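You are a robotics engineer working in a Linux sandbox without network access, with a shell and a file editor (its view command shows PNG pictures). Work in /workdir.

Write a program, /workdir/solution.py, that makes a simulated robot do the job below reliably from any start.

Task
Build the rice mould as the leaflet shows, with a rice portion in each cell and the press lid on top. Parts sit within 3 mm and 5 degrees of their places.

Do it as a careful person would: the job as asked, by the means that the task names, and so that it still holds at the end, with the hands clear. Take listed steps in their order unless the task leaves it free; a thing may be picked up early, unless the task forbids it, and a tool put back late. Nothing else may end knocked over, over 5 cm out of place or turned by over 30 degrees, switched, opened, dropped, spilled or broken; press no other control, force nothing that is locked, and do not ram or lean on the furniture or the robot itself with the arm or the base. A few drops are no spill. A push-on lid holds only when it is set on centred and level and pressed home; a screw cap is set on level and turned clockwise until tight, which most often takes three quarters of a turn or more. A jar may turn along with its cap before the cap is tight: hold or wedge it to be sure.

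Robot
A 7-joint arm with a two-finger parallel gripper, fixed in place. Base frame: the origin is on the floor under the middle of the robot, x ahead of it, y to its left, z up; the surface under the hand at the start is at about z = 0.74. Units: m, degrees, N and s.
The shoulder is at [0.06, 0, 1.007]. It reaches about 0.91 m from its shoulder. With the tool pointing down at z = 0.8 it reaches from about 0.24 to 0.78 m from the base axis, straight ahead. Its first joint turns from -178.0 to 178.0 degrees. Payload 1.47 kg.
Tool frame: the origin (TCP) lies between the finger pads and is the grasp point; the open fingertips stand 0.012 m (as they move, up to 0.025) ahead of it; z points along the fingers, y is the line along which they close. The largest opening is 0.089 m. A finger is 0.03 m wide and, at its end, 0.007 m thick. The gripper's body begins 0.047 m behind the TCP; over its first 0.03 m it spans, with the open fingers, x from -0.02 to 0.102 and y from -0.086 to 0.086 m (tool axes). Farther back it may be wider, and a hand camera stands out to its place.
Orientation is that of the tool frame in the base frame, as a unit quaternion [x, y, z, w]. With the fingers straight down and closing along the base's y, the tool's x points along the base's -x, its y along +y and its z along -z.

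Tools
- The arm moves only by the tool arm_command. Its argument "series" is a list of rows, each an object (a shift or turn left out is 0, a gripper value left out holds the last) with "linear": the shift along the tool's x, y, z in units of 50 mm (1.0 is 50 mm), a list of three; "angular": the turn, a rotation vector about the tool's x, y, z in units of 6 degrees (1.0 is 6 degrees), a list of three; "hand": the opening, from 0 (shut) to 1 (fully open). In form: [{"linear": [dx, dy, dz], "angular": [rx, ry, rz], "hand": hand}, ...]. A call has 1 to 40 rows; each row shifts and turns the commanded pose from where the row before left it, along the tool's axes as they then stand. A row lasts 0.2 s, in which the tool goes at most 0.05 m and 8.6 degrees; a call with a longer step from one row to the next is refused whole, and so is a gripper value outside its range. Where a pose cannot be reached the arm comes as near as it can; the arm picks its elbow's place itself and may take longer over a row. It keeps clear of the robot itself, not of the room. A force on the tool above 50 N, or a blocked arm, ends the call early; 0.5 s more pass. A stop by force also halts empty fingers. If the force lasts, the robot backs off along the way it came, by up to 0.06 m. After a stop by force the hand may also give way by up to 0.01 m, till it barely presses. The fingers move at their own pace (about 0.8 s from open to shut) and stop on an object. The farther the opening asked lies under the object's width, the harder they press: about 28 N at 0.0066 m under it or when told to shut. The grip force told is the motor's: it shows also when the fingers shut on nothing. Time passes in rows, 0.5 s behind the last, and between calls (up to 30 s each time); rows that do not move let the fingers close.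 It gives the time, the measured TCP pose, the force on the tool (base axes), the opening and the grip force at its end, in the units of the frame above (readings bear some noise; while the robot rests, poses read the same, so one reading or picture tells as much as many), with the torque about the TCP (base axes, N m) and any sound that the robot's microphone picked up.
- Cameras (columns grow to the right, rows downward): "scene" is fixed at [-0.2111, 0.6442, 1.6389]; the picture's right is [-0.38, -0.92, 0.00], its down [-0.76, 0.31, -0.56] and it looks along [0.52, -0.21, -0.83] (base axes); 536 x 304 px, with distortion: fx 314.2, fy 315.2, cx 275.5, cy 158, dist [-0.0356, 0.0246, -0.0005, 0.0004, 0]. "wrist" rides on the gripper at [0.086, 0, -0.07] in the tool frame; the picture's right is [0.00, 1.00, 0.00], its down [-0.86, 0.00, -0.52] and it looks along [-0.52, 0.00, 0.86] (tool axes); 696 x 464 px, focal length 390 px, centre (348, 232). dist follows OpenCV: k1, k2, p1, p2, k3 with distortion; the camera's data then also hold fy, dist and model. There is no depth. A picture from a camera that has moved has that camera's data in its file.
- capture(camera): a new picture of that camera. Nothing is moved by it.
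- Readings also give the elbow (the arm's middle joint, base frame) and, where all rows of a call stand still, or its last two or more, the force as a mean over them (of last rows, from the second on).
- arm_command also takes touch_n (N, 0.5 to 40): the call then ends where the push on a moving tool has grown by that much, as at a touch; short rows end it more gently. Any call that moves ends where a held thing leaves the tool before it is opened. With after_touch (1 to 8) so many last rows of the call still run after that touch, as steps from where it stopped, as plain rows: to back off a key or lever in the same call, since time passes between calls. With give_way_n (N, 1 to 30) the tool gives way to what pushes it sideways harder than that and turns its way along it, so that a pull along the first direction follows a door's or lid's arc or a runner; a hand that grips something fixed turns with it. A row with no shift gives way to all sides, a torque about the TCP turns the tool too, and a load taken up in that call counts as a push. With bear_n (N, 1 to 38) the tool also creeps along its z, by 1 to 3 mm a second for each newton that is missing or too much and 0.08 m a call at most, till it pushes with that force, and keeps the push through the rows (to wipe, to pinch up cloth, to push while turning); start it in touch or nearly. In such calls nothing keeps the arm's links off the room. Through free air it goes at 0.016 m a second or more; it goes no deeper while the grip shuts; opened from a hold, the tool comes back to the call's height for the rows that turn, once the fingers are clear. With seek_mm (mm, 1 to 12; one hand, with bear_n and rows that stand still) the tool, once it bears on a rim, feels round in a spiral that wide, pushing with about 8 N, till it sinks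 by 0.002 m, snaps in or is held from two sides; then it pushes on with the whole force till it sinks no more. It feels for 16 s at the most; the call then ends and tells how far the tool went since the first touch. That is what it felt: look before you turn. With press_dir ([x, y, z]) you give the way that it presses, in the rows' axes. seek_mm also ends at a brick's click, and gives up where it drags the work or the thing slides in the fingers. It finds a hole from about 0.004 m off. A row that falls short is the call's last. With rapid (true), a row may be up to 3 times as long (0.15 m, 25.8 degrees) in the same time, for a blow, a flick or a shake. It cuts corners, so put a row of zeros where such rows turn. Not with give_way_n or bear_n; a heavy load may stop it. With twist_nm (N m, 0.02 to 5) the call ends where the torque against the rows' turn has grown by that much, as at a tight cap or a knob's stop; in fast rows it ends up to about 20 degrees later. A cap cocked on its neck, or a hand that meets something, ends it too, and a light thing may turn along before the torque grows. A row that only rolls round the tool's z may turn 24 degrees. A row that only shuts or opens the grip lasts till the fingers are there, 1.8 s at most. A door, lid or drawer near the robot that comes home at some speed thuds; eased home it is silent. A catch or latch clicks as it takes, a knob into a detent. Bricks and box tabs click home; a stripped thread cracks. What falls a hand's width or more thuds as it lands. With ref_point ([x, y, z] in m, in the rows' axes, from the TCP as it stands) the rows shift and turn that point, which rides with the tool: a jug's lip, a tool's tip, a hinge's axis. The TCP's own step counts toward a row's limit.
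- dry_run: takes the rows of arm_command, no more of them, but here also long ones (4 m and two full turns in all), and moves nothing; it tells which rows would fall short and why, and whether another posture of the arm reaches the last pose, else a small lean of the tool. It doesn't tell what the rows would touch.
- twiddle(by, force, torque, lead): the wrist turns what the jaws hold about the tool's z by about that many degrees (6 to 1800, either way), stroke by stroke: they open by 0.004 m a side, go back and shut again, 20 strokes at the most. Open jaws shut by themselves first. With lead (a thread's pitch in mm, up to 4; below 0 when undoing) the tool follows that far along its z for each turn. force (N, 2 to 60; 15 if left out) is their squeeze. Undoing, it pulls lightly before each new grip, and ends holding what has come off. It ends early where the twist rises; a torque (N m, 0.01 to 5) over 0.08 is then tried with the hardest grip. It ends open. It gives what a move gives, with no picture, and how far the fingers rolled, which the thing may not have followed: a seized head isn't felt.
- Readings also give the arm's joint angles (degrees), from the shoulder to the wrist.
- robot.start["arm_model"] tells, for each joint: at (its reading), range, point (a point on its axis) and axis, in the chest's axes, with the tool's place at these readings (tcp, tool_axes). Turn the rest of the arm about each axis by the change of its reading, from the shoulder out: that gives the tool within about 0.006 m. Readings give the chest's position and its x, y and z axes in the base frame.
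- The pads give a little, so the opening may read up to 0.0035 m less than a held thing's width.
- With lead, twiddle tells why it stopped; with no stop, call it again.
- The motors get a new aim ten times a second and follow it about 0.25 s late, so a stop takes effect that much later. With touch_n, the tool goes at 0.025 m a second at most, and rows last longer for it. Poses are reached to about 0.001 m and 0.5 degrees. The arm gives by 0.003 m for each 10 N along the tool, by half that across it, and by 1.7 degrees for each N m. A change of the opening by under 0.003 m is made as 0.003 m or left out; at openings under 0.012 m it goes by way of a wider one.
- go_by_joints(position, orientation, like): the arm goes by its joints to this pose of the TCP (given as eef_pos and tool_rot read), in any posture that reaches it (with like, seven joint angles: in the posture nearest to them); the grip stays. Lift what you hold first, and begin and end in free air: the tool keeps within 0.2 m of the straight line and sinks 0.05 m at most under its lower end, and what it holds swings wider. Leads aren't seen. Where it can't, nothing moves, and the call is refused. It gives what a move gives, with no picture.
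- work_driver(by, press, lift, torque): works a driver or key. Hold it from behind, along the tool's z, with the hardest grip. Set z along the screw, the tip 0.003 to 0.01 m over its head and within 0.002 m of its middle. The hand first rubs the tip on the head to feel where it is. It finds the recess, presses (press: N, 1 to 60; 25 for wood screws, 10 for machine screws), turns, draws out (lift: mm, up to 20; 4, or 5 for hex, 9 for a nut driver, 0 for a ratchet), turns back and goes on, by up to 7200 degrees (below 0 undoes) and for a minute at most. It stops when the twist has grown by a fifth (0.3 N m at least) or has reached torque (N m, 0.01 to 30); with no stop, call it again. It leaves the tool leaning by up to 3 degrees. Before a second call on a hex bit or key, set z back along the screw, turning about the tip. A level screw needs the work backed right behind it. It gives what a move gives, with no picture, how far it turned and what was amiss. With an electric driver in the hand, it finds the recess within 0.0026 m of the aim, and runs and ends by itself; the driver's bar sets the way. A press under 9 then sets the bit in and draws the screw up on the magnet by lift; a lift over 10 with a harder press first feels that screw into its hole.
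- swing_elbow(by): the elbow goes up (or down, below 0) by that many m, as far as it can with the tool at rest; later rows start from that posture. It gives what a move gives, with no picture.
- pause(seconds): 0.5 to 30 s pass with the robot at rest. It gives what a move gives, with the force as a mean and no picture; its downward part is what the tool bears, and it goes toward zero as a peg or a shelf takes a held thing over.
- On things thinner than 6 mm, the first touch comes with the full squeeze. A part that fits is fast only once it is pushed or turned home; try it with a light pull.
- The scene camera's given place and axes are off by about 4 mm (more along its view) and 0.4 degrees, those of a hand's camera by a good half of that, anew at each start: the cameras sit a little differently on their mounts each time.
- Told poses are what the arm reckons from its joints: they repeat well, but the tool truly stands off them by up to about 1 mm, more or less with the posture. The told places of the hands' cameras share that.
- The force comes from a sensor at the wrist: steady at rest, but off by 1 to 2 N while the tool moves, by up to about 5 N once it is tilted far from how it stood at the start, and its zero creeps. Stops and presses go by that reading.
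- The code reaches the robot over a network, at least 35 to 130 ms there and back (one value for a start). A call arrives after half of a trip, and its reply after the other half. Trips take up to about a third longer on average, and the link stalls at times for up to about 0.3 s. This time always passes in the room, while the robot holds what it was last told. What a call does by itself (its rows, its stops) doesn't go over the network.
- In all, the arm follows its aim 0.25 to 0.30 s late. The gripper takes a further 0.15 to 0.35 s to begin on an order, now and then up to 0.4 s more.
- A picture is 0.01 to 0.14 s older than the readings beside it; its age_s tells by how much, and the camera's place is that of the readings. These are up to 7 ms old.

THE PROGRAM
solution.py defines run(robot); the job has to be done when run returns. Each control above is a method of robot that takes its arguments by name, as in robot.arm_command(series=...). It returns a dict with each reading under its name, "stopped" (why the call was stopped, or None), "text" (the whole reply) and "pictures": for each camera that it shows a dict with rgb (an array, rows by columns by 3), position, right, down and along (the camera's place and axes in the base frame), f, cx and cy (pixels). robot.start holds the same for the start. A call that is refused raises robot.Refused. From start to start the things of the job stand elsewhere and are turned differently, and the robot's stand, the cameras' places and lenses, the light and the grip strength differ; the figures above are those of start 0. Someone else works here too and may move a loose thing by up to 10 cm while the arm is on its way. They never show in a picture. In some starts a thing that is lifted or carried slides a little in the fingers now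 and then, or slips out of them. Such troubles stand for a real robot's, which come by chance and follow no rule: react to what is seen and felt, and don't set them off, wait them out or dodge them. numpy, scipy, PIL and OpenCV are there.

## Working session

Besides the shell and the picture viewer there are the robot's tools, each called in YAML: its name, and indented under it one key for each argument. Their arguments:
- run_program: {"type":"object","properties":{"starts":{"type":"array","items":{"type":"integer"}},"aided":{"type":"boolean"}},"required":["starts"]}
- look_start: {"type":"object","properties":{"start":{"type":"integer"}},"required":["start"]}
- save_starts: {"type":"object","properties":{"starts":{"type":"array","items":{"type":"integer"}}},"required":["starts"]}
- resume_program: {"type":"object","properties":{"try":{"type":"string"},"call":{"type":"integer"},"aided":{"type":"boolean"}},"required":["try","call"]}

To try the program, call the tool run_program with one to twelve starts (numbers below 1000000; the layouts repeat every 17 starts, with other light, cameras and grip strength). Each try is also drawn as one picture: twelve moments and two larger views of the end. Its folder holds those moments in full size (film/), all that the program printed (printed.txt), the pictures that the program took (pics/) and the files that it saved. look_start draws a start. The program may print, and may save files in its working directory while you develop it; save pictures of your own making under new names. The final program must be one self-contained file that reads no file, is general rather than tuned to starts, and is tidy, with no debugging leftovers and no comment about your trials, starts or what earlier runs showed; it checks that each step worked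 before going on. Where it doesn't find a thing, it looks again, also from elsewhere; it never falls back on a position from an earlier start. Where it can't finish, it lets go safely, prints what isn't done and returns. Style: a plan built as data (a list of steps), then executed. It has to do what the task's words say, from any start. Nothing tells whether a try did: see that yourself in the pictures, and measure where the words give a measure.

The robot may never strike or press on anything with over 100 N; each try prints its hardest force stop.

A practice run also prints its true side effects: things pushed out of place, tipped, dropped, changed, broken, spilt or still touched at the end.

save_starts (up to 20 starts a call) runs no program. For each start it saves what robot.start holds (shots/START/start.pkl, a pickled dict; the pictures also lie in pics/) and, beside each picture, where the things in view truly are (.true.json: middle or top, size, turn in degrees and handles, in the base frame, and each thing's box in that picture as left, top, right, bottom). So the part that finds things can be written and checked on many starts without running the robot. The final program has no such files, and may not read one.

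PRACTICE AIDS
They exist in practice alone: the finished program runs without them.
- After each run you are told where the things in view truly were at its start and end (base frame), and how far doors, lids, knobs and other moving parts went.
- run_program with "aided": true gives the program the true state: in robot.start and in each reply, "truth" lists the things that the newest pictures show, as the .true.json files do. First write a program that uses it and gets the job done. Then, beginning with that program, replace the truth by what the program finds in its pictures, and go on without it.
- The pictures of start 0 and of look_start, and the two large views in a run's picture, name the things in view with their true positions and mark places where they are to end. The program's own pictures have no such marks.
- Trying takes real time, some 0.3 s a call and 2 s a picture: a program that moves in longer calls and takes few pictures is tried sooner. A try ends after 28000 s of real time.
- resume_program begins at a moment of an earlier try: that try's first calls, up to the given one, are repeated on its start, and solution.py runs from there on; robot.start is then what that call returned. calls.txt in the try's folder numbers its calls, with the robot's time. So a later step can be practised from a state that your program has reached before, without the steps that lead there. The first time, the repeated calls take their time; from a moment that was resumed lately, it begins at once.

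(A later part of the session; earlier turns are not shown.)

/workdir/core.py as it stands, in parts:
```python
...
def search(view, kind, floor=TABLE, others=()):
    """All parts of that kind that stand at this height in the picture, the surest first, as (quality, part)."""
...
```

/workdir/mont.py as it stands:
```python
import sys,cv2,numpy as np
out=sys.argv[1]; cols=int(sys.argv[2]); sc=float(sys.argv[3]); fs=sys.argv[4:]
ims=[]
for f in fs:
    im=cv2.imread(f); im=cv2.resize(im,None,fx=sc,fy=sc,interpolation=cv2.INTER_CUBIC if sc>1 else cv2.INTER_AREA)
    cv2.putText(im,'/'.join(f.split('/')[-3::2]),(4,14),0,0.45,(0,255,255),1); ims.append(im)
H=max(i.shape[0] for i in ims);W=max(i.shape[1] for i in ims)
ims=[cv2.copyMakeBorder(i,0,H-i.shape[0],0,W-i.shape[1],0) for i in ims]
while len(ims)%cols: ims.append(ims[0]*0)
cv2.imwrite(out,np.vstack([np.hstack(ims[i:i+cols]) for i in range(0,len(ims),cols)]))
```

```bash
cd /workdir && cat > chk.sh <<'EOF'
# usage: sh chk.sh NNN
A=""; B=""
for d in runs/$1_start*; do A="$A $(ls $d/pics/*_wrist.png | tail -2 | head -1)"; B="$B $(ls $d/pics/*_wrist.png | tail -1)"; done
python mont.py m_a.png 4 0.55 $A; python mont.py m_b.png 4 0.45 $B
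EOF
sh chk.sh 042; ls runs/042_start163
```

```text
calls.txt
film
film.png
pics
printed.txt
solution.py
```

View /workdir/m_a.png

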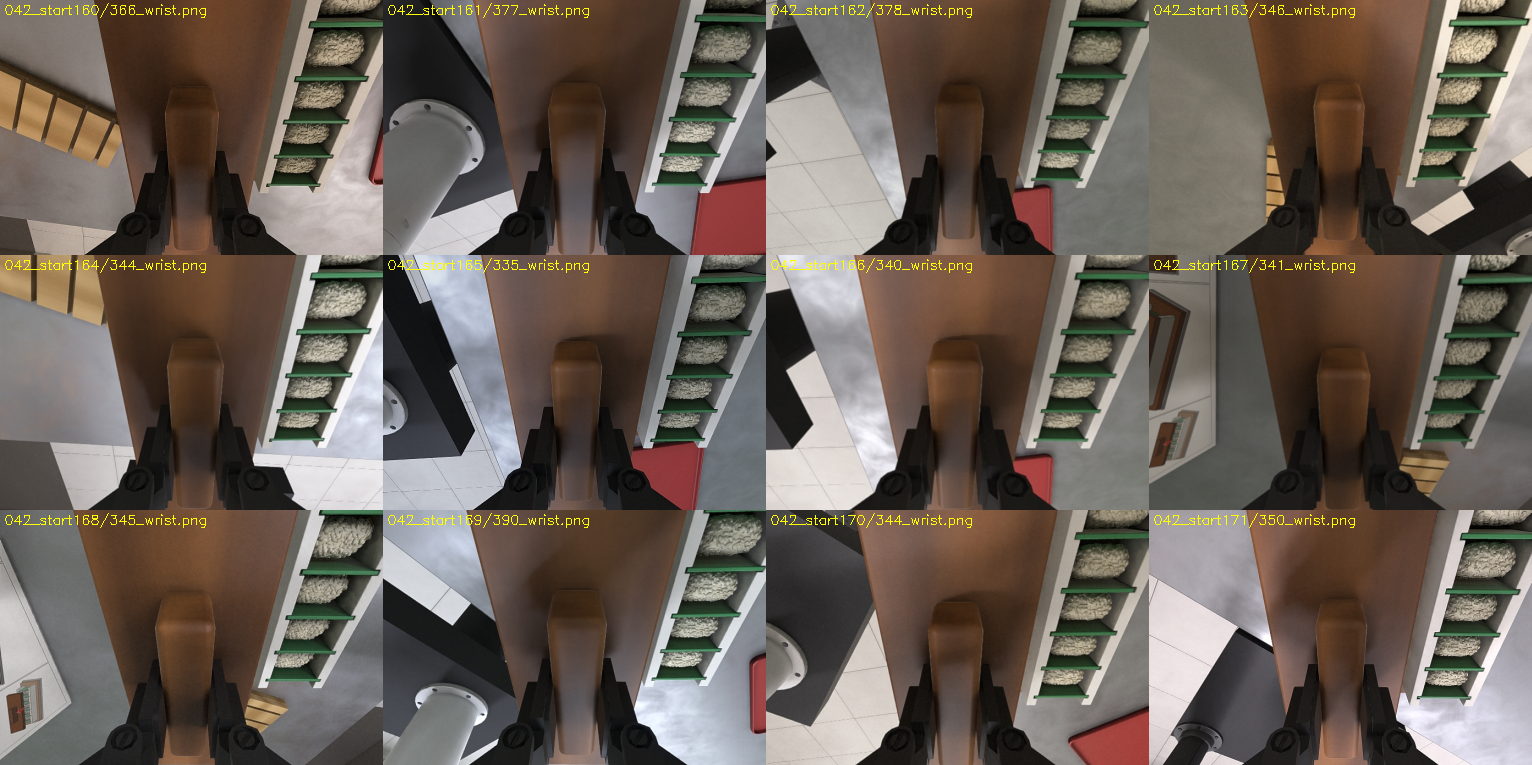

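View /workdir/m_b.png

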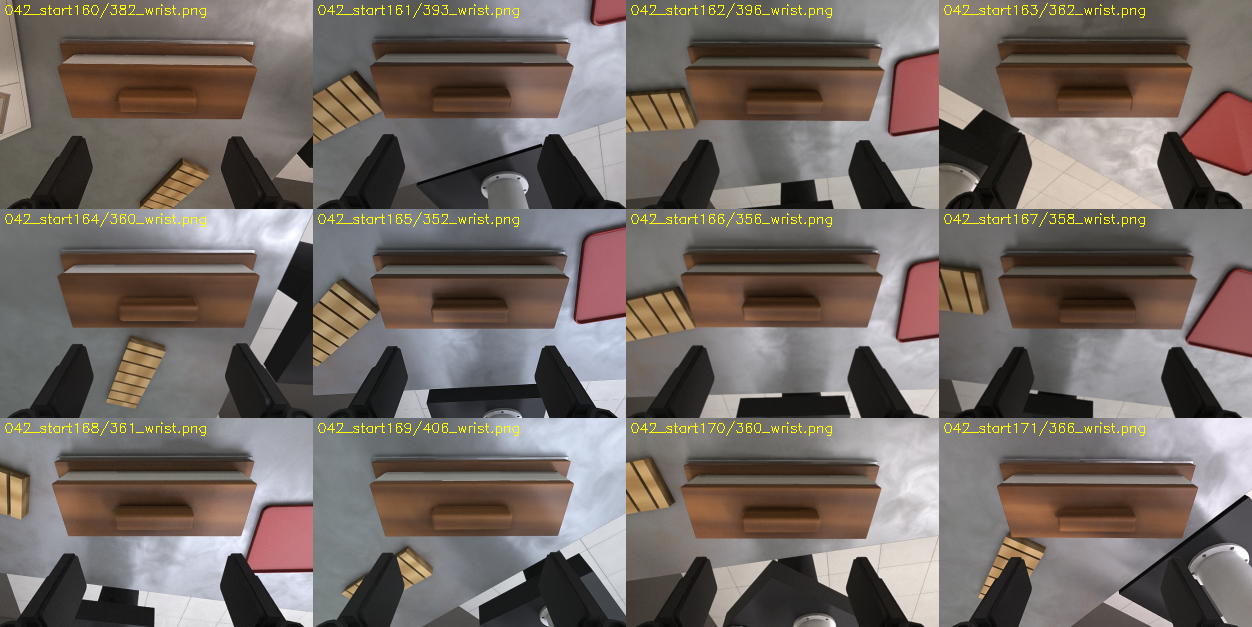

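```bash
cd /workdir && grep -n "== press lid" -A40 runs/040_start146/printed.txt | cut -c1-220 | head -60; tail -22 runs/042_start163/calls.txt | cut -c1-200; cat src/50_arm.py
```

```text
171: 554.7 == press lid
172- 554.7 grasp lid r 0.769 0 0 -15 0.024 0.022
173- 558.7   confirm 1.00 2 [6.23 4.59 0.00 | 0.00 0.00 -0.10] T(0.7 -0.5 0.0 yaw -0 tilt 0)
174- 564.4   grip 0.0237 27.8 [-1.6, 0.1, 5.2] [-0.29 1.53 -4.09 | 0.40 -0.04 0.07]
175- 573.0   inhand 0.022 28.4 T(-0.2 0.3 -2.8 yaw -0 tilt 0)
176- 573.0   hold quality 1.00
177- 573.0   held [0.00 0.45 -3.71 | 0.03 -0.08 0.22] T(-0.2 -0.2 0.9 yaw -0 tilt 0)
178- 573.0   track [1.   0.98 1.  ] [-0.48 0.69 0.00 | 0.00 0.00 0.18] [-0.13 0.30 -0.00 | 0.00 0.00 0.13] [-0.83 1.07 -0.00 | 0.00 0.00 0.23]
179- 579.5   seat 0 [-0.71 0.02 -6.63 | 0.13 0.03 0.12] [0.2, -0.2, -2.3] [-0.01, -0.1, 0.03]
180- 586.5   seat 0.0015 [-1.09 -0.30 -6.43 | 0.13 0.03 0.12] [-0.2, -0.3, -2.6] [0.04, -0.05, 0.0]
181- 598.8   seat 0.003 [-0.05 -0.61 -6.23 | 0.08 -0.08 0.01] [-0.6, 0.0, -2.6] [0.01, -0.09, -0.01]
182-press lid: the lid does not go in
183- 598.8 TROUBLE the lid does not go in
184- 601.9   inhand 0.022 28.0 T(0.3 0.3 -6.2 yaw -0 tilt 0)
185- 601.9   hold quality 0.99
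186- 601.9   held [-0.00 -0.17 -6.56 | -0.02 0.10 -0.04] T(0.3 0.5 0.4 yaw -0 tilt 0)
187- 601.9   track [1.   0.95 1.  ] [0.81 0.15 0.00 | 0.00 0.00 0.06] [0.71 -0.40 -0.00 | 0.00 0.00 0.07] [0.90 0.71 -0.00 | 0.00 0.00 0.05]
188- 609.1   seat 0 [-0.63 0.37 0.13 | -0.03 -0.13 0.11] [-1.2, -0.2, -2.2] [0.05, -0.19, 0.0]
189- 615.9   centre [ 0.0032 -0.0027]
190- 627.5   check 0.73 [-2.34 -1.17 0.47 | 0.04 -1.55 -0.51]
191- 627.5   placed T(-0.0 0.5 0.0 yaw -0 tilt 0)
192-END                                                                                                                                                                                                                     
299 467.7 s arm_command
300 468.6 s arm_command
301 471.1 s arm_command
302 474.6 s go_by_joints
303 475.8 s pause
304 475.9 s capture
305 477.7 s arm_command
306 481.2 s arm_command
307 483.5 s arm_command
308 484.8 s arm_command
309 487.3 s arm_command
310 489.0 s arm_command
311 490.9 s arm_command
312 492.4 s arm_command
313 493.8 s arm_command
314 495.3 s arm_command
315 496.4 s arm_command
316 498.7 s arm_command
317 501.3 s go_by_joints
318 502.4 s pause
319 502.6 s capture
320 503.5 s arm_command

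# ---------------------------------------------------------------- the arm

class Joints:
    """The arm's own model, to choose postures with the elbow up and to tell what is in reach."""

    def __init__(self, start):
        model = start["arm_model"]
        chest = np.array(start["chest position"])
        self.zero, self.limits = np.radians(model["at"]), np.array(model["range"])
        self.axes = np.array(model["axis"]) / np.linalg.norm(model["axis"], axis=1, keepdims=True)
        self.points = np.array(model["point"]) + chest
        self.tool = pose(np.array(model["tcp"]) + chest)
        self.tool[:3, :3] = Rotation.from_matrix(np.array(model["tool_axes"]).T).as_matrix()
        self.shoulder = self.points[1]
        self.full_stretch = np.linalg.norm(np.diff(self.points[[1, 3, 5]], axis=0), axis=1).sum()
        wrist = apply(inverse(self.tool), self.points[5])
        self.flange, self.wrist_step = -wrist[2], np.hypot(*wrist[:2])

    def forward(self, angles):
        turns = Rotation.from_rotvec(self.axes * (angles - self.zero)[:, None]).as_matrix()
        frame, axes, points = np.eye(4), [], []
        for turn, axis, point in zip(turns, self.axes, self.points):
            axes.append(frame[:3, :3] @ axis)
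            points.append(apply(frame, point))
            joint = np.eye(4)
            joint[:3, :3], joint[:3, 3] = turn, point - turn @ point
            frame = frame @ joint
        return frame @ self.tool, np.array(axes), np.array(points)

    def bearing(self, point):
        return np.degrees(np.arctan2(point[1] - self.shoulder[1], point[0] - self.shoulder[0]))

    def radius(self, point):
        return float(np.linalg.norm(point[:2] - self.shoulder[:2]))

    def at(self, bearing, radius, height):
        return np.array([*(self.shoulder[:2] + radius * level(0, 0, 0, bearing)[:2, 0]), height])

    def wrist(self, tool):
        """About where the wrist joint is with the tool at that pose."""
        flange = apply(tool, (0, 0, -self.flange))
        toward = self.shoulder - flange
        toward -= tool[:3, 2] * (toward @ tool[:3, 2])
        return flange + self.wrist_step * toward / np.linalg.norm(toward)

    def wrist_boxes(self, tool):
        middles = [apply(tool, (0, 0, -0.14)), apply(tool, (0, 0, -0.2)), self.wrist(tool)]
        return [(pose(middle), np.full(3, 0.05)) for middle in middles]

    def near_enough(self, target):
        """A quick test of whether the wrist can come near enough for this pose."""
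        return np.linalg.norm(self.wrist(target) - self.shoulder) < self.full_stretch - 0.006

    def solve(self, target, swing):
        """Joint angles for the pose with the third joint at swing, or None if there are none with some margin."""
        bearing = self.bearing(target[:3, 3])
        angles = np.radians([bearing - swing, 10, swing, 90, 0, 75, wrap(bearing - yaw_of(target))])
        for _ in range(40):
            tool, axes, points = self.forward(angles)
            miss = np.r_[target[:3, 3] - tool[:3, 3], 0.3 * np.radians(turn_of(target @ inverse(tool)))]
            if np.linalg.norm(miss) < 1e-4:
                degrees = np.degrees(angles)
                degrees[6] = wrap(degrees[6])
                inside = np.all((degrees > self.limits[:, 0] + 8) & (degrees < self.limits[:, 1] - 8))
                bent = np.linalg.norm(points[5] - self.shoulder) < self.full_stretch - 0.006
                return degrees if inside and bent else None
            slopes = np.vstack([np.cross(axes, tool[:3, 3] - points).T, 0.3 * axes.T])
            slopes[:, 2] = 0
            step = slopes.T @ np.linalg.solve(slopes @ slopes.T + 1e-4 * np.eye(6), miss)
            angles = angles + step * min(1.0, 0.4 / (np.abs(step).max() + 1e-9))
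        return None

    def posture(self, target):
        for swing in (0, 30, -30, 60, -60) if self.near_enough(target) else ():
            angles = self.solve(target, swing)
            if angles is not None:
                return angles
        return None

    def way(self, angles, target):
        """The tool's poses as the joints go from these angles to the posture for that pose."""
        end = self.posture(target)
        if end is None:
            raise Trouble("a pose is out of reach")
        return [self.forward(np.radians(between))[0] for between in np.linspace(angles, end, 12)[1:-1]]

    def strain(self, *targets):
        """A cost for poses near the end of the last joint's range; infinite if one is too far or too near."""
        postures = [self.posture(target) for target in targets]
        folds = [172 if lean_of(target) < 15 else 155 for target in targets]
        if any(angles is None or angles[3] > fold for angles, fold in zip(postures, folds)):
            return np.inf
        return sum(abs(angles[2]) + abs(angles[6]) / 20 + max(0.0, abs(angles[6]) - 130) for angles in postures)


class Arm:
    """Moves the tool and keeps track of the commanded pose, which each row builds on."""

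    def __init__(self, robot):
        self.robot, self.joints = robot, Joints(robot.start)
        self.reading = robot.start
        self.aim = self.measured()
        self.correction = np.eye(4)
        self.offsets = [self.aim[:3, 3] - (camera_frame(robot.start["pictures"]["wrist"]) @ inverse(MOUNT))[:3, 3]]
        self.settled = True
        CLOCK[0] = self  #dev

    def measured(self):
        frame = pose(self.reading["eef_pos"])
        frame[:3, :3] = Rotation.from_quat(self.reading["tool_rot"]).as_matrix()
        return frame

    @property
    def offset(self):
        """The steady difference between the arm's own coordinates and those of its camera."""
        return pose(np.mean(self.offsets, axis=0))

    @property
    def tool(self):
        return inverse(self.offset) @ self.measured()

    @property
    def goal(self):
        return inverse(self.offset) @ self.aim

    @property
    def opening(self):
        return self.reading["grip_width"]

    def run_rows(self, rows, aims, **options):
        """Send rows. Returns why they were cut short, or None."""
        before = self.aim
        self.reading = self.robot.arm_command(series=rows, **options)
        if self.reading["stopped"] and "as was asked" not in self.reading["stopped"]:  #dev
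            note("STOPPED", self.reading["stopped"], self.reading["eef_pos"], self.opening)  #dev
        if "sound" in self.reading["text"]:  #dev
            note("SOUND", [l for l in self.reading["text"].splitlines() if "sound" in l])  #dev
        self.settled, stopped = False, self.reading["stopped"]
        self.aim = aims[-1]
        if stopped or "bear_n" in options:
            now = self.measured()
            self.aim = now
            if stopped and "as was asked" in stopped:
                line = np.array([before] + aims)[:, :3, 3]
                line = np.concatenate([np.linspace(a, b, 40) for a, b in zip(line, line[1:])])
                nearest = np.linalg.norm(line - now[:3, 3], axis=1).argmin()
                self.aim = aims[nearest // 40].copy()
                self.aim[:3, 3] = line[nearest]
        return stopped

    def move(self, *targets, step=0.04, turn=7.0, opening=None, rest=0, **options):
        """Go through these tool poses in straight lines, step metres and turn degrees a row at most."""
        aims, last = [], self.aim
        for target in targets:
            target = self.offset @ target
            change = inverse(last) @ target
            shift, twist = change[:3, 3], turn_of(change)
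            count = int(np.ceil(max(np.linalg.norm(shift) / step, np.linalg.norm(twist) / turn) - 1e-6))
            aims += [last @ pose(shift * k / count, twist * k / count) for k in range(1, count + 1)]
            last = target
        aims += [last] * max(rest, opening is not None and not aims and abs(opening - self.opening) > 0.003)
        for first in range(0, len(aims), 40):
            batch = aims[first:first + 40]
            changes = [inverse(a) @ b for a, b in zip([self.aim] + batch, batch)]
            rows = [{"linear": (c[:3, 3] / 0.05).tolist(), "angular": (turn_of(c) / 6).tolist()} for c in changes]
            if opening is not None:
                rows[0]["hand"] = min(opening / FULL_OPENING, 1.0)
            stopped = self.run_rows(rows, batch, **options)
            if stopped:
                return stopped
        self.settled = self.settled or rest >= 2
        return None

    def grip(self, opening):
        """Drive the fingers to that opening. A finger that nudges the part first may cut the order short."""
        for _ in range(3):
            if not self.run_rows([{"hand": min(opening / FULL_OPENING, 1.0)}], [self.aim]):
                return

    def swing(self, target):
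        """Go to the pose by the joints, into the posture with the elbow up. Returns why it was cut short, or None."""
        aim = self.offset @ target
        angles = self.joints.posture(aim)
        if angles is None:
            raise Trouble("a pose is out of reach")
        try:
            self.reading = self.robot.go_by_joints(position=aim[:3, 3].tolist(), like=angles.tolist(),
                                                   orientation=Rotation.from_matrix(aim[:3, :3]).as_quat().tolist())
        except self.robot.Refused:
            note("SWING REFUSED")  #dev
            return self.move(*self.joints.way(self.reading["joint angles"], target), target, step=0.03)
        self.settled, self.aim = False, self.measured() if self.reading["stopped"] else aim
        if self.reading["stopped"] or "sound" in self.reading["text"]:  #dev
            note("SWING STOPPED", self.reading["eef_pos"], [l for l in self.reading["text"].splitlines() if "sound" in l])  #dev
        return self.reading["stopped"]

    def rest(self):
        """Let the arm come to rest in free air, and go on from where it truly stands."""
        if not self.settled:
            self.reading, self.settled = self.robot.pause(seconds=0.5), True
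        if np.linalg.norm((self.aim - self.measured())[:3, 3]) > 0.0008:
            self.aim = self.measured()

    def look(self):
        self.rest()
        reply = self.robot.capture(camera="wrist")
        self.truth = reply.get("truth")  #dev
        view = View(reply["pictures"]["wrist"], self.correction, self.opening)
        self.offsets.append(self.measured()[:3, 3] - view.tool[:3, 3])
        return view
```

run_program:
  starts: [172,173,174,175,176,177,178,179,180,181,182,183]

```text
start 172: the program ran to its end; ended at 550 s after 377 calls; force stops 0; side effects: none; picture: runs/043_start172/film.png
truly, at the start (base frame, m): mould base middle [0.534, -0.006, 0.753], turned -73.0 degrees; slotted wall middle [0.775, 0.32, 0.765], turned -91.0 degrees; slotted wall middle [0.66, 0.345, 0.765], turned 85.0 degrees; divider middle [0.561, 0.385, 0.772], turned -101.0 degrees; divider middle [0.554, 0.35, 0.772], turned -101.0 degrees; divider middle [0.547, 0.315, 0.772], turned -101.0 degrees; divider middle [0.54, 0.279, 0.772], turned -101.0 degrees; divider middle [0.533, 0.244, 0.772], turned -101.0 degrees; divider middle [0.526, 0.209, 0.772], turned -101.0 degrees; rice portion middle [0.538, -0.263, 0.76], turned -114.0 degrees; rice portion middle [0.51, -0.327, 0.76], turned -114.0 degrees; rice portion middle [0.481, -0.391, 0.76], turned -114.0 degrees; rice portion middle [0.599, -0.328, 0.76], turned -114.0 degrees; rice portion middle [0.57, -0.392, 0.76], turned -114.0 degrees; press lid middle [0.75, 0.013, 0.764], turned -103.0 degrees; red tray middle [0.547, -0.344, 0.745], turned -114.0 degrees
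truly, at the end (base frame, m): mould base middle [0.534, -0.006, 0.753], turned -73.0 degrees; slotted wall middle [0.501, -0.016, 0.781], turned 107.0 degrees; slotted wall middle [0.568, 0.004, 0.781], turned -73.0 degrees; divider middle [0.499, 0.104, 0.786], turned -73.0 degrees; press lid middle [0.535, -0.006, 0.824], turned 107.0 degrees; divider rack middle [0.543, 0.295, 0.751], turned -101.0 degrees; red tray middle [0.547, -0.344, 0.745], turned -114.0 degrees; mould leaflet middle [0.965, 0.108, 0.873], turned -93.0 degrees
divider 3: a move was stopped: stopped in row 2: the held thing left the tool; the commanded pose is now the measured one
divider 3: the divider is not in the fingers

start 173: the program ran to its end; ended at 456 s after 328 calls; force stops 0; side effects: none; picture: runs/043_start173/film.png
truly, at the start (base frame, m): mould base middle [0.493, -0.064, 0.753], turned 10.0 degrees; slotted wall middle [0.716, 0.339, 0.765], turned -90.0 degrees; slotted wall middle [0.615, 0.339, 0.765], turned 74.0 degrees; divider middle [0.457, 0.39, 0.772], turned -77.0 degrees; divider middle [0.466, 0.355, 0.772], turned -77.0 degrees; divider middle [0.474, 0.32, 0.772], turned -77.0 degrees; divider middle [0.482, 0.285, 0.772], turned -77.0 degrees; divider middle [0.491, 0.25, 0.772], turned -77.0 degrees; divider middle [0.499, 0.215, 0.772], turned -77.0 degrees; rice portion middle [0.537, -0.236, 0.76], turned -91.0 degrees; rice portion middle [0.536, -0.306, 0.76], turned -91.0 degrees; rice portion middle [0.535, -0.376, 0.76], turned -91.0 degrees; rice portion middle [0.618, -0.272, 0.76], turned -91.0 degrees; rice portion middle [0.617, -0.342, 0.76], turned -91.0 degrees; press lid middle [0.585, 0.105, 0.764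], turned -10.0 degrees; divider rack middle [0.478, 0.302, 0.751], turned -77.0 degrees
truly, at the end (base frame, m): mould base middle [0.493, -0.064, 0.753], turned 10.0 degrees; slotted wall middle [0.499, -0.099, 0.781], turned -170.0 degrees; slotted wall middle [0.487, -0.03, 0.781], turned 9.0 degrees; divider middle [0.38, -0.084, 0.786], turned -171.0 degrees; press lid middle [0.493, -0.065, 0.824], turned 9.0 degrees; red tray middle [0.577, -0.307, 0.745], turned -91.0 degrees
rice portion 2: the rice is not where it was

start 174: the program ran to its end; ended at 476 s after 321 calls; force stops 0; side effects: none; picture: runs/043_start174/film.png
truly, at the start (base frame, m): mould base middle [0.433, 0.116, 0.753], turned 175.0 degrees; slotted wall middle [0.683, 0.365, 0.765], turned -113.0 degrees; slotted wall middle [0.575, 0.341, 0.765], turned 91.0 degrees; divider middle [0.495, 0.478, 0.772], turned -109.0 degrees; divider middle [0.483, 0.444, 0.772], turned -109.0 degrees; divider middle [0.471, 0.41, 0.772], turned -109.0 degrees; divider middle [0.46, 0.376, 0.772], turned -109.0 degrees; divider middle [0.448, 0.342, 0.772], turned -109.0 degrees; divider middle [0.436, 0.308, 0.772], turned -109.0 degrees; rice portion middle [0.538, -0.165, 0.76], turned -86.0 degrees; rice portion middle [0.543, -0.234, 0.76], turned -86.0 degrees; rice portion middle [0.548, -0.304, 0.76], turned -86.0 degrees; rice portion middle [0.622, -0.193, 0.76], turned -86.0 degrees; rice portion middle [0.627, -0.263, 0.76], turned -86.0 degrees; press lid middle [0.682, 0.059, 0.764], turned -79.0 degrees; divider rack middle [0.466, 0.393, 0.751], turned -109.0 degrees
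truly, at the end (base frame, m): mould base middle [0.433, 0.116, 0.753], turned 175.0 degrees; slotted wall middle [0.436, 0.151, 0.781], turned -5.0 degrees; press lid middle [0.433, 0.115, 0.824], turned -5.0 degrees; divider rack middle [0.465, 0.39, 0.751], turned -109.0 degrees

start 175: the program ran to its end; ended at 604 s after 384 calls; force stops 0; side effects: none; picture: runs/043_start175/film.png
truly, at the start (base frame, m): mould base middle [0.46, 0.059, 0.753], turned -94.0 degrees; slotted wall middle [0.593, 0.335, 0.765], turned -87.0 degrees; slotted wall middle [0.659, 0.336, 0.765], turned 76.0 degrees; divider middle [0.348, 0.458, 0.772], turned -82.0 degrees; divider middle [0.353, 0.422, 0.772], turned -82.0 degrees; divider middle [0.358, 0.386, 0.772], turned -82.0 degrees; divider middle [0.363, 0.351, 0.772], turned -82.0 degrees; divider middle [0.368, 0.315, 0.772], turned -82.0 degrees; divider middle [0.373, 0.279, 0.772], turned -82.0 degrees; rice portion middle [0.389, -0.196, 0.76], turned -87.0 degrees; rice portion middle [0.393, -0.266, 0.76], turned -87.0 degrees; rice portion middle [0.396, -0.336, 0.76], turned -87.0 degrees; rice portion middle [0.473, -0.227, 0.76], turned -87.0 degrees; rice portion middle [0.476, -0.297, 0.76], turned -87.0 degrees; press lid middle [0.616, -0.055, 0.764], turned -79.0 degrees; divider rack middle [0.36, 0.369, 0.751], turned -82.0 degrees
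truly, at the end (base frame, m): mould base middle [0.46, 0.059, 0.753], turned -94.0 degrees; slotted wall middle [0.495, 0.056, 0.781], turned -94.0 degrees; slotted wall middle [0.425, 0.061, 0.781], turned 86.0 degrees; divider middle [0.452, -0.056, 0.786], turned -94.0 degrees; press lid middle [0.461, 0.059, 0.824], turned 86.0 degrees; red tray middle [0.434, -0.264, 0.745], turned -87.0 degrees; divider rack middle [0.36, 0.369, 0.751], turned -83.0 degrees; mould leaflet middle [0.879, -0.043, 0.873], turned -83.0 degrees
wall 2: a move was stopped: stopped in row 4: the held thing left the tool; the commanded pose is now the measured one
divider 5: the divider is not in the fingers

start 176: the program ran to its end; ended at 535 s after 352 calls; force stops 0; side effects: none; picture: runs/043_start176/film.png
truly, at the start (base frame, m): mould base middle [0.534, 0.026, 0.753], turned -22.0 degrees; slotted wall middle [0.853, 0.356, 0.765], turned -112.0 degrees; slotted wall middle [0.735, 0.375, 0.765], turned 89.0 degrees; divider middle [0.602, 0.425, 0.772], turned -127.0 degrees; divider middle [0.58, 0.396, 0.772], turned -127.0 degrees; divider middle [0.559, 0.367, 0.772], turned -127.0 degrees; divider middle [0.538, 0.338, 0.772], turned -127.0 degrees; divider middle [0.516, 0.309, 0.772], turned -127.0 degrees; divider middle [0.495, 0.28, 0.772], turned -127.0 degrees; rice portion middle [0.667, -0.174, 0.76], turned -110.0 degrees; rice portion middle [0.642, -0.24, 0.76], turned -110.0 degrees; rice portion middle [0.618, -0.305, 0.76], turned -110.0 degrees; rice portion middle [0.731, -0.235, 0.76], turned -110.0 degrees; rice portion middle [0.707, -0.301, 0.76], turned -110.0 degrees; press lid middle [0.785, 0.081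, 0.764], turned -82.0 degrees; red tray middle [0.681, -0.254, 0.745], turned -110.0 degrees
truly, at the end (base frame, m): mould base middle [0.534, 0.026, 0.753], turned -22.0 degrees; slotted wall middle [0.548, 0.058, 0.781], turned -22.0 degrees; press lid middle [0.535, 0.027, 0.824], turned -22.0 degrees; divider rack middle [0.547, 0.35, 0.751], turned -126.0 degrees; red tray middle [0.681, -0.254, 0.745], turned -110.0 degrees
divider 4: a move was stopped: stopped in row 1: the held thing left the tool; the commanded pose is now the measured one

start 177: the program ran to its end; ended at 549 s after 372 calls; force stops 0; side effects: none; picture: runs/043_start177/film.png
truly, at the start (base frame, m): mould base middle [0.59, 0.057, 0.753], turned 12.0 degrees; slotted wall middle [0.632, 0.408, 0.765], turned -84.0 degrees; slotted wall middle [0.587, 0.359, 0.765], turned 92.0 degrees; divider middle [0.509, 0.46, 0.772], turned -107.0 degrees; divider middle [0.498, 0.425, 0.772], turned -107.0 degrees; divider middle [0.488, 0.391, 0.772], turned -107.0 degrees; divider middle [0.477, 0.356, 0.772], turned -107.0 degrees; divider middle [0.466, 0.322, 0.772], turned -107.0 degrees; divider middle [0.455, 0.288, 0.772], turned -107.0 degrees; rice portion middle [0.516, -0.163, 0.76], turned -63.0 degrees; rice portion middle [0.547, -0.226, 0.76], turned -63.0 degrees; rice portion middle [0.578, -0.289, 0.76], turned -63.0 degrees; rice portion middle [0.605, -0.158, 0.76], turned -63.0 degrees; rice portion middle [0.636, -0.221, 0.76], turned -63.0 degrees; press lid middle [0.723, 0.342, 0.764], turned 84.0 degrees; red tray middle [0.584, -0.208, 0.745], turned -63.0 degrees
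truly, at the end (base frame, m): mould base middle [0.59, 0.057, 0.753], turned 12.0 degrees; slotted wall middle [0.596, 0.023, 0.781], turned -168.0 degrees; slotted wall middle [0.582, 0.091, 0.781], turned 12.0 degrees; press lid middle [0.59, 0.058, 0.824], turned 12.0 degrees; red tray middle [0.584, -0.208, 0.745], turned -63.0 degrees; mould leaflet middle [0.916, 0.017, 0.873], turned -92.0 degrees; divider rack middle [0.48, 0.366, 0.751], turned -106.0 degrees
divider 1: a move was stopped: stopped in row 1: the held thing left the tool; the commanded pose is now the measured one
rice portion 3: the rice is not in the fingers
press lid: a move was stopped: stopped in row 4: the held thing left the tool; the commanded pose is now the measured one

start 178: the program ran to its end; ended at 467 s after 333 calls; force stops 0; side effects: none; picture: runs/043_start178/film.png
truly, at the start (base frame, m): mould base middle [0.392, -0.055, 0.753], turned 65.0 degrees; slotted wall middle [0.625, 0.248, 0.765], turned -93.0 degrees; slotted wall middle [0.582, 0.275, 0.765], turned 90.0 degrees; divider middle [0.435, 0.326, 0.772], turned -88.0 degrees; divider middle [0.437, 0.29, 0.772], turned -88.0 degrees; divider middle [0.438, 0.254, 0.772], turned -88.0 degrees; divider middle [0.439, 0.218, 0.772], turned -88.0 degrees; divider middle [0.441, 0.182, 0.772], turned -88.0 degrees; divider middle [0.442, 0.146, 0.772], turned -88.0 degrees; rice portion middle [0.415, -0.308, 0.76], turned -103.0 degrees; rice portion middle [0.399, -0.377, 0.76], turned -103.0 degrees; rice portion middle [0.382, -0.445, 0.76], turned -103.0 degrees; rice portion middle [0.486, -0.362, 0.76], turned -103.0 degrees; rice portion middle [0.47, -0.43, 0.76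], turned -103.0 degrees; press lid middle [0.608, -0.087, 0.764], turned -107.0 degrees; divider rack middle [0.439, 0.236, 0.751], turned -88.0 degrees
truly, at the end (base frame, m): mould base middle [0.392, -0.055, 0.753], turned 65.0 degrees; slotted wall middle [0.424, -0.07, 0.781], turned -115.0 degrees; slotted wall middle [0.36, -0.04, 0.781], turned 65.0 degrees; divider middle [0.343, -0.159, 0.786], turned -115.0 degrees; press lid middle [0.393, -0.056, 0.824], turned -115.0 degrees; divider rack middle [0.439, 0.234, 0.751], turned -88.0 degrees; red tray middle [0.438, -0.386, 0.745], turned -103.0 degrees
divider 1: a move was stopped: stopped in row 1: the held thing left the tool; the commanded pose is now the measured one

start 179: the program ran to its end; ended at 501 s after 354 calls; force stops 0; side effects: none; picture: runs/043_start179/film.png
truly, at the start (base frame, m): mould base middle [0.671, -0.049, 0.753], turned -100.0 degrees; slotted wall middle [0.893, 0.226, 0.765], turned -88.0 degrees; slotted wall middle [0.811, 0.294, 0.765], turned 68.0 degrees; divider middle [0.662, 0.341, 0.772], turned -96.0 degrees; divider middle [0.659, 0.305, 0.772], turned -96.0 degrees; divider middle [0.655, 0.269, 0.772], turned -96.0 degrees; divider middle [0.651, 0.234, 0.772], turned -96.0 degrees; divider middle [0.647, 0.198, 0.772], turned -96.0 degrees; divider middle [0.644, 0.162, 0.772], turned -96.0 degrees; rice portion middle [0.545, -0.293, 0.76], turned -87.0 degrees; rice portion middle [0.548, -0.363, 0.76], turned -87.0 degrees; rice portion middle [0.552, -0.433, 0.76], turned -87.0 degrees; rice portion middle [0.628, -0.324, 0.76], turned -87.0 degrees; rice portion middle [0.632, -0.394, 0.76], turned -87.0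 degrees; press lid middle [0.86, -0.074, 0.764], turned -95.0 degrees; red tray middle [0.589, -0.361, 0.745], turned -87.0 degrees
truly, at the end (base frame, m): mould base middle [0.671, -0.049, 0.753], turned -100.0 degrees; slotted wall middle [0.706, -0.056, 0.781], turned -100.0 degrees; slotted wall middle [0.637, -0.043, 0.781], turned 79.0 degrees; press lid middle [0.671, -0.049, 0.824], turned 80.0 degrees; divider rack middle [0.653, 0.249, 0.751], turned -96.0 degrees; red tray middle [0.589, -0.361, 0.745], turned -87.0 degrees; mould leaflet middle [1.071, -0.155, 0.873], turned -87.0 degrees

start 180: the program ran to its end; ended at 492 s after 323 calls; force stops 0; side effects: none; picture: runs/043_start180/film.png
truly, at the start (base frame, m): mould base middle [0.526, -0.09, 0.753], turned -50.0 degrees; slotted wall middle [0.766, 0.162, 0.765], turned -93.0 degrees; slotted wall middle [0.718, 0.193, 0.765], turned 88.0 degrees; divider middle [0.512, 0.285, 0.772], turned -61.0 degrees; divider middle [0.53, 0.253, 0.772], turned -61.0 degrees; divider middle [0.548, 0.222, 0.772], turned -61.0 degrees; divider middle [0.565, 0.19, 0.772], turned -61.0 degrees; divider middle [0.583, 0.159, 0.772], turned -61.0 degrees; divider middle [0.601, 0.128, 0.772], turned -61.0 degrees; rice portion middle [0.555, -0.38, 0.76], turned -74.0 degrees; rice portion middle [0.575, -0.448, 0.76], turned -74.0 degrees; rice portion middle [0.594, -0.515, 0.76], turned -74.0 degrees; rice portion middle [0.644, -0.391, 0.76], turned -74.0 degrees; rice portion middle [0.663, -0.458, 0.76], turned -74.0 degrees; press lid middle [0.815, -0.126, 0.764], turned -101.0 degrees; divider rack middle [0.556, 0.206, 0.751], turned -61.0 degrees
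truly, at the end (base frame, m): mould base middle [0.526, -0.09, 0.753], turned -50.0 degrees; slotted wall middle [0.5, -0.113, 0.781], turned 130.0 degrees; slotted wall middle [0.554, -0.068, 0.781], turned -50.0 degrees; press lid middle [0.527, -0.091, 0.824], turned 130.0 degrees; divider rack middle [0.556, 0.206, 0.751], turned -61.0 degrees; red tray middle [0.614, -0.436, 0.745], turned -74.0 degrees

start 181: the program ran to its end; ended at 455 s after 314 calls; force stops 0; side effects: none; picture: runs/043_start181/film.png
truly, at the start (base frame, m): mould base middle [0.487, -0.025, 0.753], turned -175.0 degrees; slotted wall middle [0.708, 0.245, 0.765], turned -85.0 degrees; slotted wall middle [0.654, 0.198, 0.765], turned 85.0 degrees; divider middle [0.554, 0.3, 0.772], turned -107.0 degrees; divider middle [0.544, 0.266, 0.772], turned -107.0 degrees; divider middle [0.533, 0.231, 0.772], turned -107.0 degrees; divider middle [0.523, 0.197, 0.772], turned -107.0 degrees; divider middle [0.513, 0.162, 0.772], turned -107.0 degrees; divider middle [0.503, 0.128, 0.772], turned -107.0 degrees; rice portion middle [0.588, -0.328, 0.76], turned -92.0 degrees; rice portion middle [0.586, -0.398, 0.76], turned -92.0 degrees; rice portion middle [0.584, -0.468, 0.76], turned -92.0 degrees; rice portion middle [0.669, -0.365, 0.76], turned -92.0 degrees; rice portion middle [0.667, -0.435, 0.76], turned -92.0 degrees; press lid middle [0.751, -0.095, 0.764], turned -111.0 degrees; red tray middle [0.627, -0.399, 0.745], turned -92.0 degrees
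truly, at the end (base frame, m): mould base middle [0.487, -0.025, 0.753], turned -175.0 degrees; slotted wall middle [0.49, -0.06, 0.781], turned -175.0 degrees; slotted wall middle [0.484, 0.01, 0.781], turned 5.0 degrees; press lid middle [0.488, -0.025, 0.824], turned -175.0 degrees; divider rack middle [0.528, 0.212, 0.751], turned -106.0 degrees; red tray middle [0.627, -0.399, 0.745], turned -92.0 degrees

start 182: the program ran to its end; ended at 456 s after 326 calls; force stops 0; side effects: none; picture: runs/043_start182/film.png
truly, at the start (base frame, m): mould base middle [0.513, 0.063, 0.753], turned -95.0 degrees; slotted wall middle [0.637, 0.331, 0.765], turned -97.0 degrees; slotted wall middle [0.585, 0.365, 0.765], turned 90.0 degrees; divider middle [0.396, 0.43, 0.772], turned -57.0 degrees; divider middle [0.416, 0.4, 0.772], turned -57.0 degrees; divider middle [0.436, 0.37, 0.772], turned -57.0 degrees; divider middle [0.456, 0.34, 0.772], turned -57.0 degrees; divider middle [0.476, 0.31, 0.772], turned -57.0 degrees; divider middle [0.495, 0.28, 0.772], turned -57.0 degrees; rice portion middle [0.463, -0.183, 0.76], turned -83.0 degrees; rice portion middle [0.472, -0.252, 0.76], turned -83.0 degrees; rice portion middle [0.481, -0.322, 0.76], turned -83.0 degrees; rice portion middle [0.548, -0.207, 0.76], turned -83.0 degrees; rice portion middle [0.557, -0.276, 0.76], turned -83.0 degrees; press lid middle [0.71, -0.03, 0.764], turned 90.0 degrees; divider rack middle [0.446, 0.355, 0.751], turned -57.0 degrees
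truly, at the end (base frame, m): mould base middle [0.513, 0.063, 0.753], turned -95.0 degrees; slotted wall middle [0.548, 0.06, 0.781], turned -95.0 degrees; slotted wall middle [0.478, 0.066, 0.781], turned 85.0 degrees; divider middle [0.504, -0.052, 0.786], turned -95.0 degrees; press lid middle [0.513, 0.064, 0.824], turned -95.0 degrees; mould leaflet middle [0.877, 0.087, 0.873], turned -89.0 degrees; divider rack middle [0.446, 0.355, 0.751], turned -56.0 degrees; red tray middle [0.512, -0.247, 0.745], turned -83.0 degrees
rice portion 3: the fingers met something on their way to the rice

start 183: the program ran to its end; ended at 473 s after 334 calls; force stops 0; side effects: none; picture: runs/043_start183/film.png
truly, at the start (base frame, m): mould base middle [0.585, 0.058, 0.753], turned -92.0 degrees; slotted wall middle [0.738, 0.395, 0.765], turned -61.0 degrees; slotted wall middle [0.627, 0.375, 0.765], turned 85.0 degrees; divider middle [0.512, 0.432, 0.772], turned -79.0 degrees; divider middle [0.518, 0.396, 0.772], turned -79.0 degrees; divider middle [0.525, 0.361, 0.772], turned -79.0 degrees; divider middle [0.532, 0.325, 0.772], turned -79.0 degrees; divider middle [0.538, 0.29, 0.772], turned -79.0 degrees; divider middle [0.545, 0.255, 0.772], turned -79.0 degrees; rice portion middle [0.494, -0.222, 0.76], turned -81.0 degrees; rice portion middle [0.505, -0.291, 0.76], turned -81.0 degrees; rice portion middle [0.515, -0.36, 0.76], turned -81.0 degrees; rice portion middle [0.581, -0.244, 0.76], turned -81.0 degrees; rice portion middle [0.591, -0.313, 0.76], turned -81.0 degrees; press lid middle [0.739, 0.005, 0.764], turned -100.0 degrees; divider rack middle [0.528, 0.343, 0.751], turned -79.0 degrees
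truly, at the end (base frame, m): mould base middle [0.585, 0.058, 0.753], turned -92.0 degrees; slotted wall middle [0.62, 0.057, 0.781], turned -92.0 degrees; slotted wall middle [0.55, 0.059, 0.781], turned 88.0 degrees; press lid middle [0.585, 0.058, 0.824], turned -92.0 degrees; divider rack middle [0.529, 0.339, 0.751], turned -80.0 degrees; mould leaflet middle [0.979, 0.006, 0.873], turned -90.0 degrees; red tray middle [0.545, -0.285, 0.745], turned -81.0 degrees
divider 3: a move was stopped: the held thing left the tool; the commanded pose is now the measured one
```

```bash
cd /workdir && sh chk.sh 043
```

```text
(no output)
```

View /workdir/m_a.png

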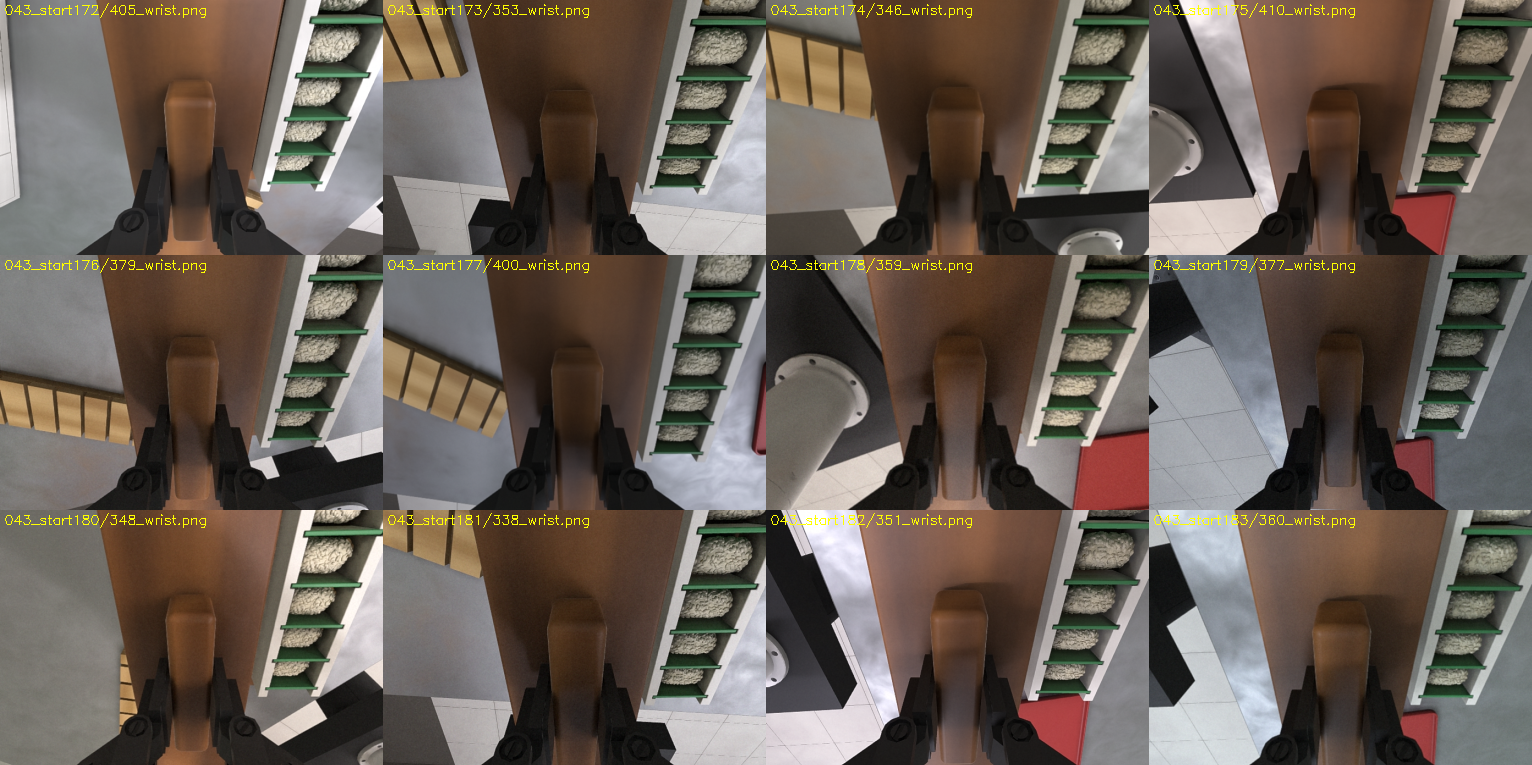

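View /workdir/m_b.png

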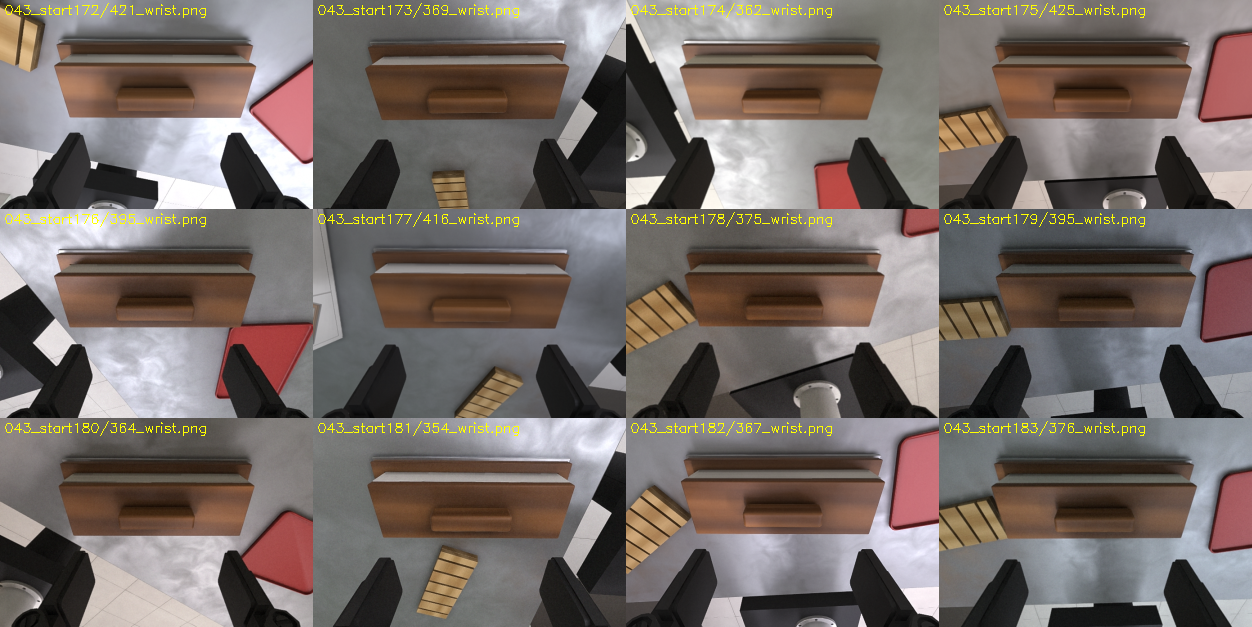

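```bash
cd /workdir && cat > t_placed.py <<'EOF'
import glob,re,sys,numpy as np
out={}
for f in sorted(glob.glob("runs/*/printed.txt")):
    n=int(f[5:8])
    if n<int(sys.argv[1]): continue
    cur=None
    for l in open(f):
        m=re.search(r"== (\w+)",l)
        if m: cur=m.group(1)
        m=re.search(r"placed T\((\S+) (\S+) (\S+) yaw (\S+) tilt (\S+)\)",l)
        if m: out.setdefault(cur,[]).append((f[5:-12],[float(x) for x in m.groups()]))
for k,v in out.items():
    a=np.array([x for _,x in v]); d=np.linalg.norm(a[:,:3],axis=1)
    print(k,len(a),"dist p50 %.1f p95 %.1f max %.1f"%(np.median(d),np.percentile(d,95),d.max()),"yaw max",np.abs(a[:,3]).max(),"tilt max",a[:,4].max())
    for (f,x),dd in zip(v,d):
        if dd>2.5 or abs(x[3])>4 or x[4]>4: print("   ",f,x)
EOF
python t_placed.py 15; ls runs | cut -c1-3 | uniq -c | tr '\n' ' '
```

```text
wall 124 dist p50 0.9 p95 1.6 max 2.7 yaw max 1.0 tilt max 180.0
    022_start51 [-0.1, -0.7, 0.0, 0.0, 180.0]
    023_start57 [0.9, 0.0, 0.0, 0.0, 180.0]
    023_start57 [-2.5, -0.9, 0.0, 0.0, 0.0]
    031_start52 [-0.3, -0.7, 0.0, -0.0, 180.0]
    031_start54 [1.2, -0.3, 0.0, 0.0, 180.0]
    031_start59 [-1.0, -0.7, 0.0, 0.0, 180.0]
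    031_start59 [0.5, -0.4, 0.0, 0.0, 180.0]
    031_start62 [-0.5, 0.5, 0.0, 0.0, 180.0]
divider 224 dist p50 0.9 p95 1.8 max 36.9 yaw max 88.0 tilt max 180.0
    020_start54 [-0.5, -1.2, 0.0, 1.0, 180.0]
    020_start58 [-1.1, -1.0, 0.0, -0.0, 180.0]
    023_start51 [-0.2, 0.3, 0.0, 0.0, 180.0]
    023_start58 [-2.7, -0.1, 0.0, -0.0, 0.0]
    024_start57 [-0.6, 0.7, 0.0, 0.0, 180.0]
    024_start64 [0.3, 0.1, 0.0, 0.0, 180.0]
    024_start65 [3.1, -32.1, -18.0, -88.0, 90.0]
    024_start66 [0.2, -0.7, 0.0, -0.0, 180.0]
    024_start67 [-1.0, -0.3, 0.0, -1.0, 180.0]
    036_start131 [-0.9, -1.3, 0.0, 0.0, 180.0]
rice 125 dist p50 1.1 p95 3.1 max 9.0 yaw max 4.0 tilt max 135.0
    015_start33 [2.0, 0.2, -0.5, -2.0, 135.0]
    015_start34 [2.3, 2.2, -0.5, 0.0, 0.0]
    015_start35 [-1.0, 2.4, -0.5, -1.0, 0.0]
    016_start43 [3.7, 0.2, -0.5, 1.0, 0.0]
    016_start44 [2.4, 2.3, -0.5, -1.0, 0.0]
    016_start44 [1.9, 4.1, -0.5, 2.0, 0.0]
    017_start48 [2.5, 0.9, -0.5, -1.0, 0.0]
    028_start103 [-2.7, 1.5, 8.5, 4.0, 42.0]
    028_start103 [-2.4, 0.9, -0.5, -0.0, 0.0]
    040_start146 [0.8, 3.5, -0.5, 0.0, 0.0]
    040_start146 [2.1, 2.3, -0.5, 1.0, 0.0]
press 23 dist p50 1.3 p95 2.5 max 2.6 yaw max 1.0 tilt max 1.0
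    016_start38 [-0.5, -2.6, -0.0, 0.0, 0.0]
      1 002       1 003       1 004       1 005       8 007       1 008       1 009       2 010       2 011       8 012       1 013      12 014       4 015      12 016       4 017       3 018       4 019       6 020       6 021       5 022       6 023       5 024       4 025       3 026      12 027       2 028       1 029       1 030       6 031      12 032      12 033       1 034       1 036       1 037      12 038       1 040      12 041      12 042      12 043 
```

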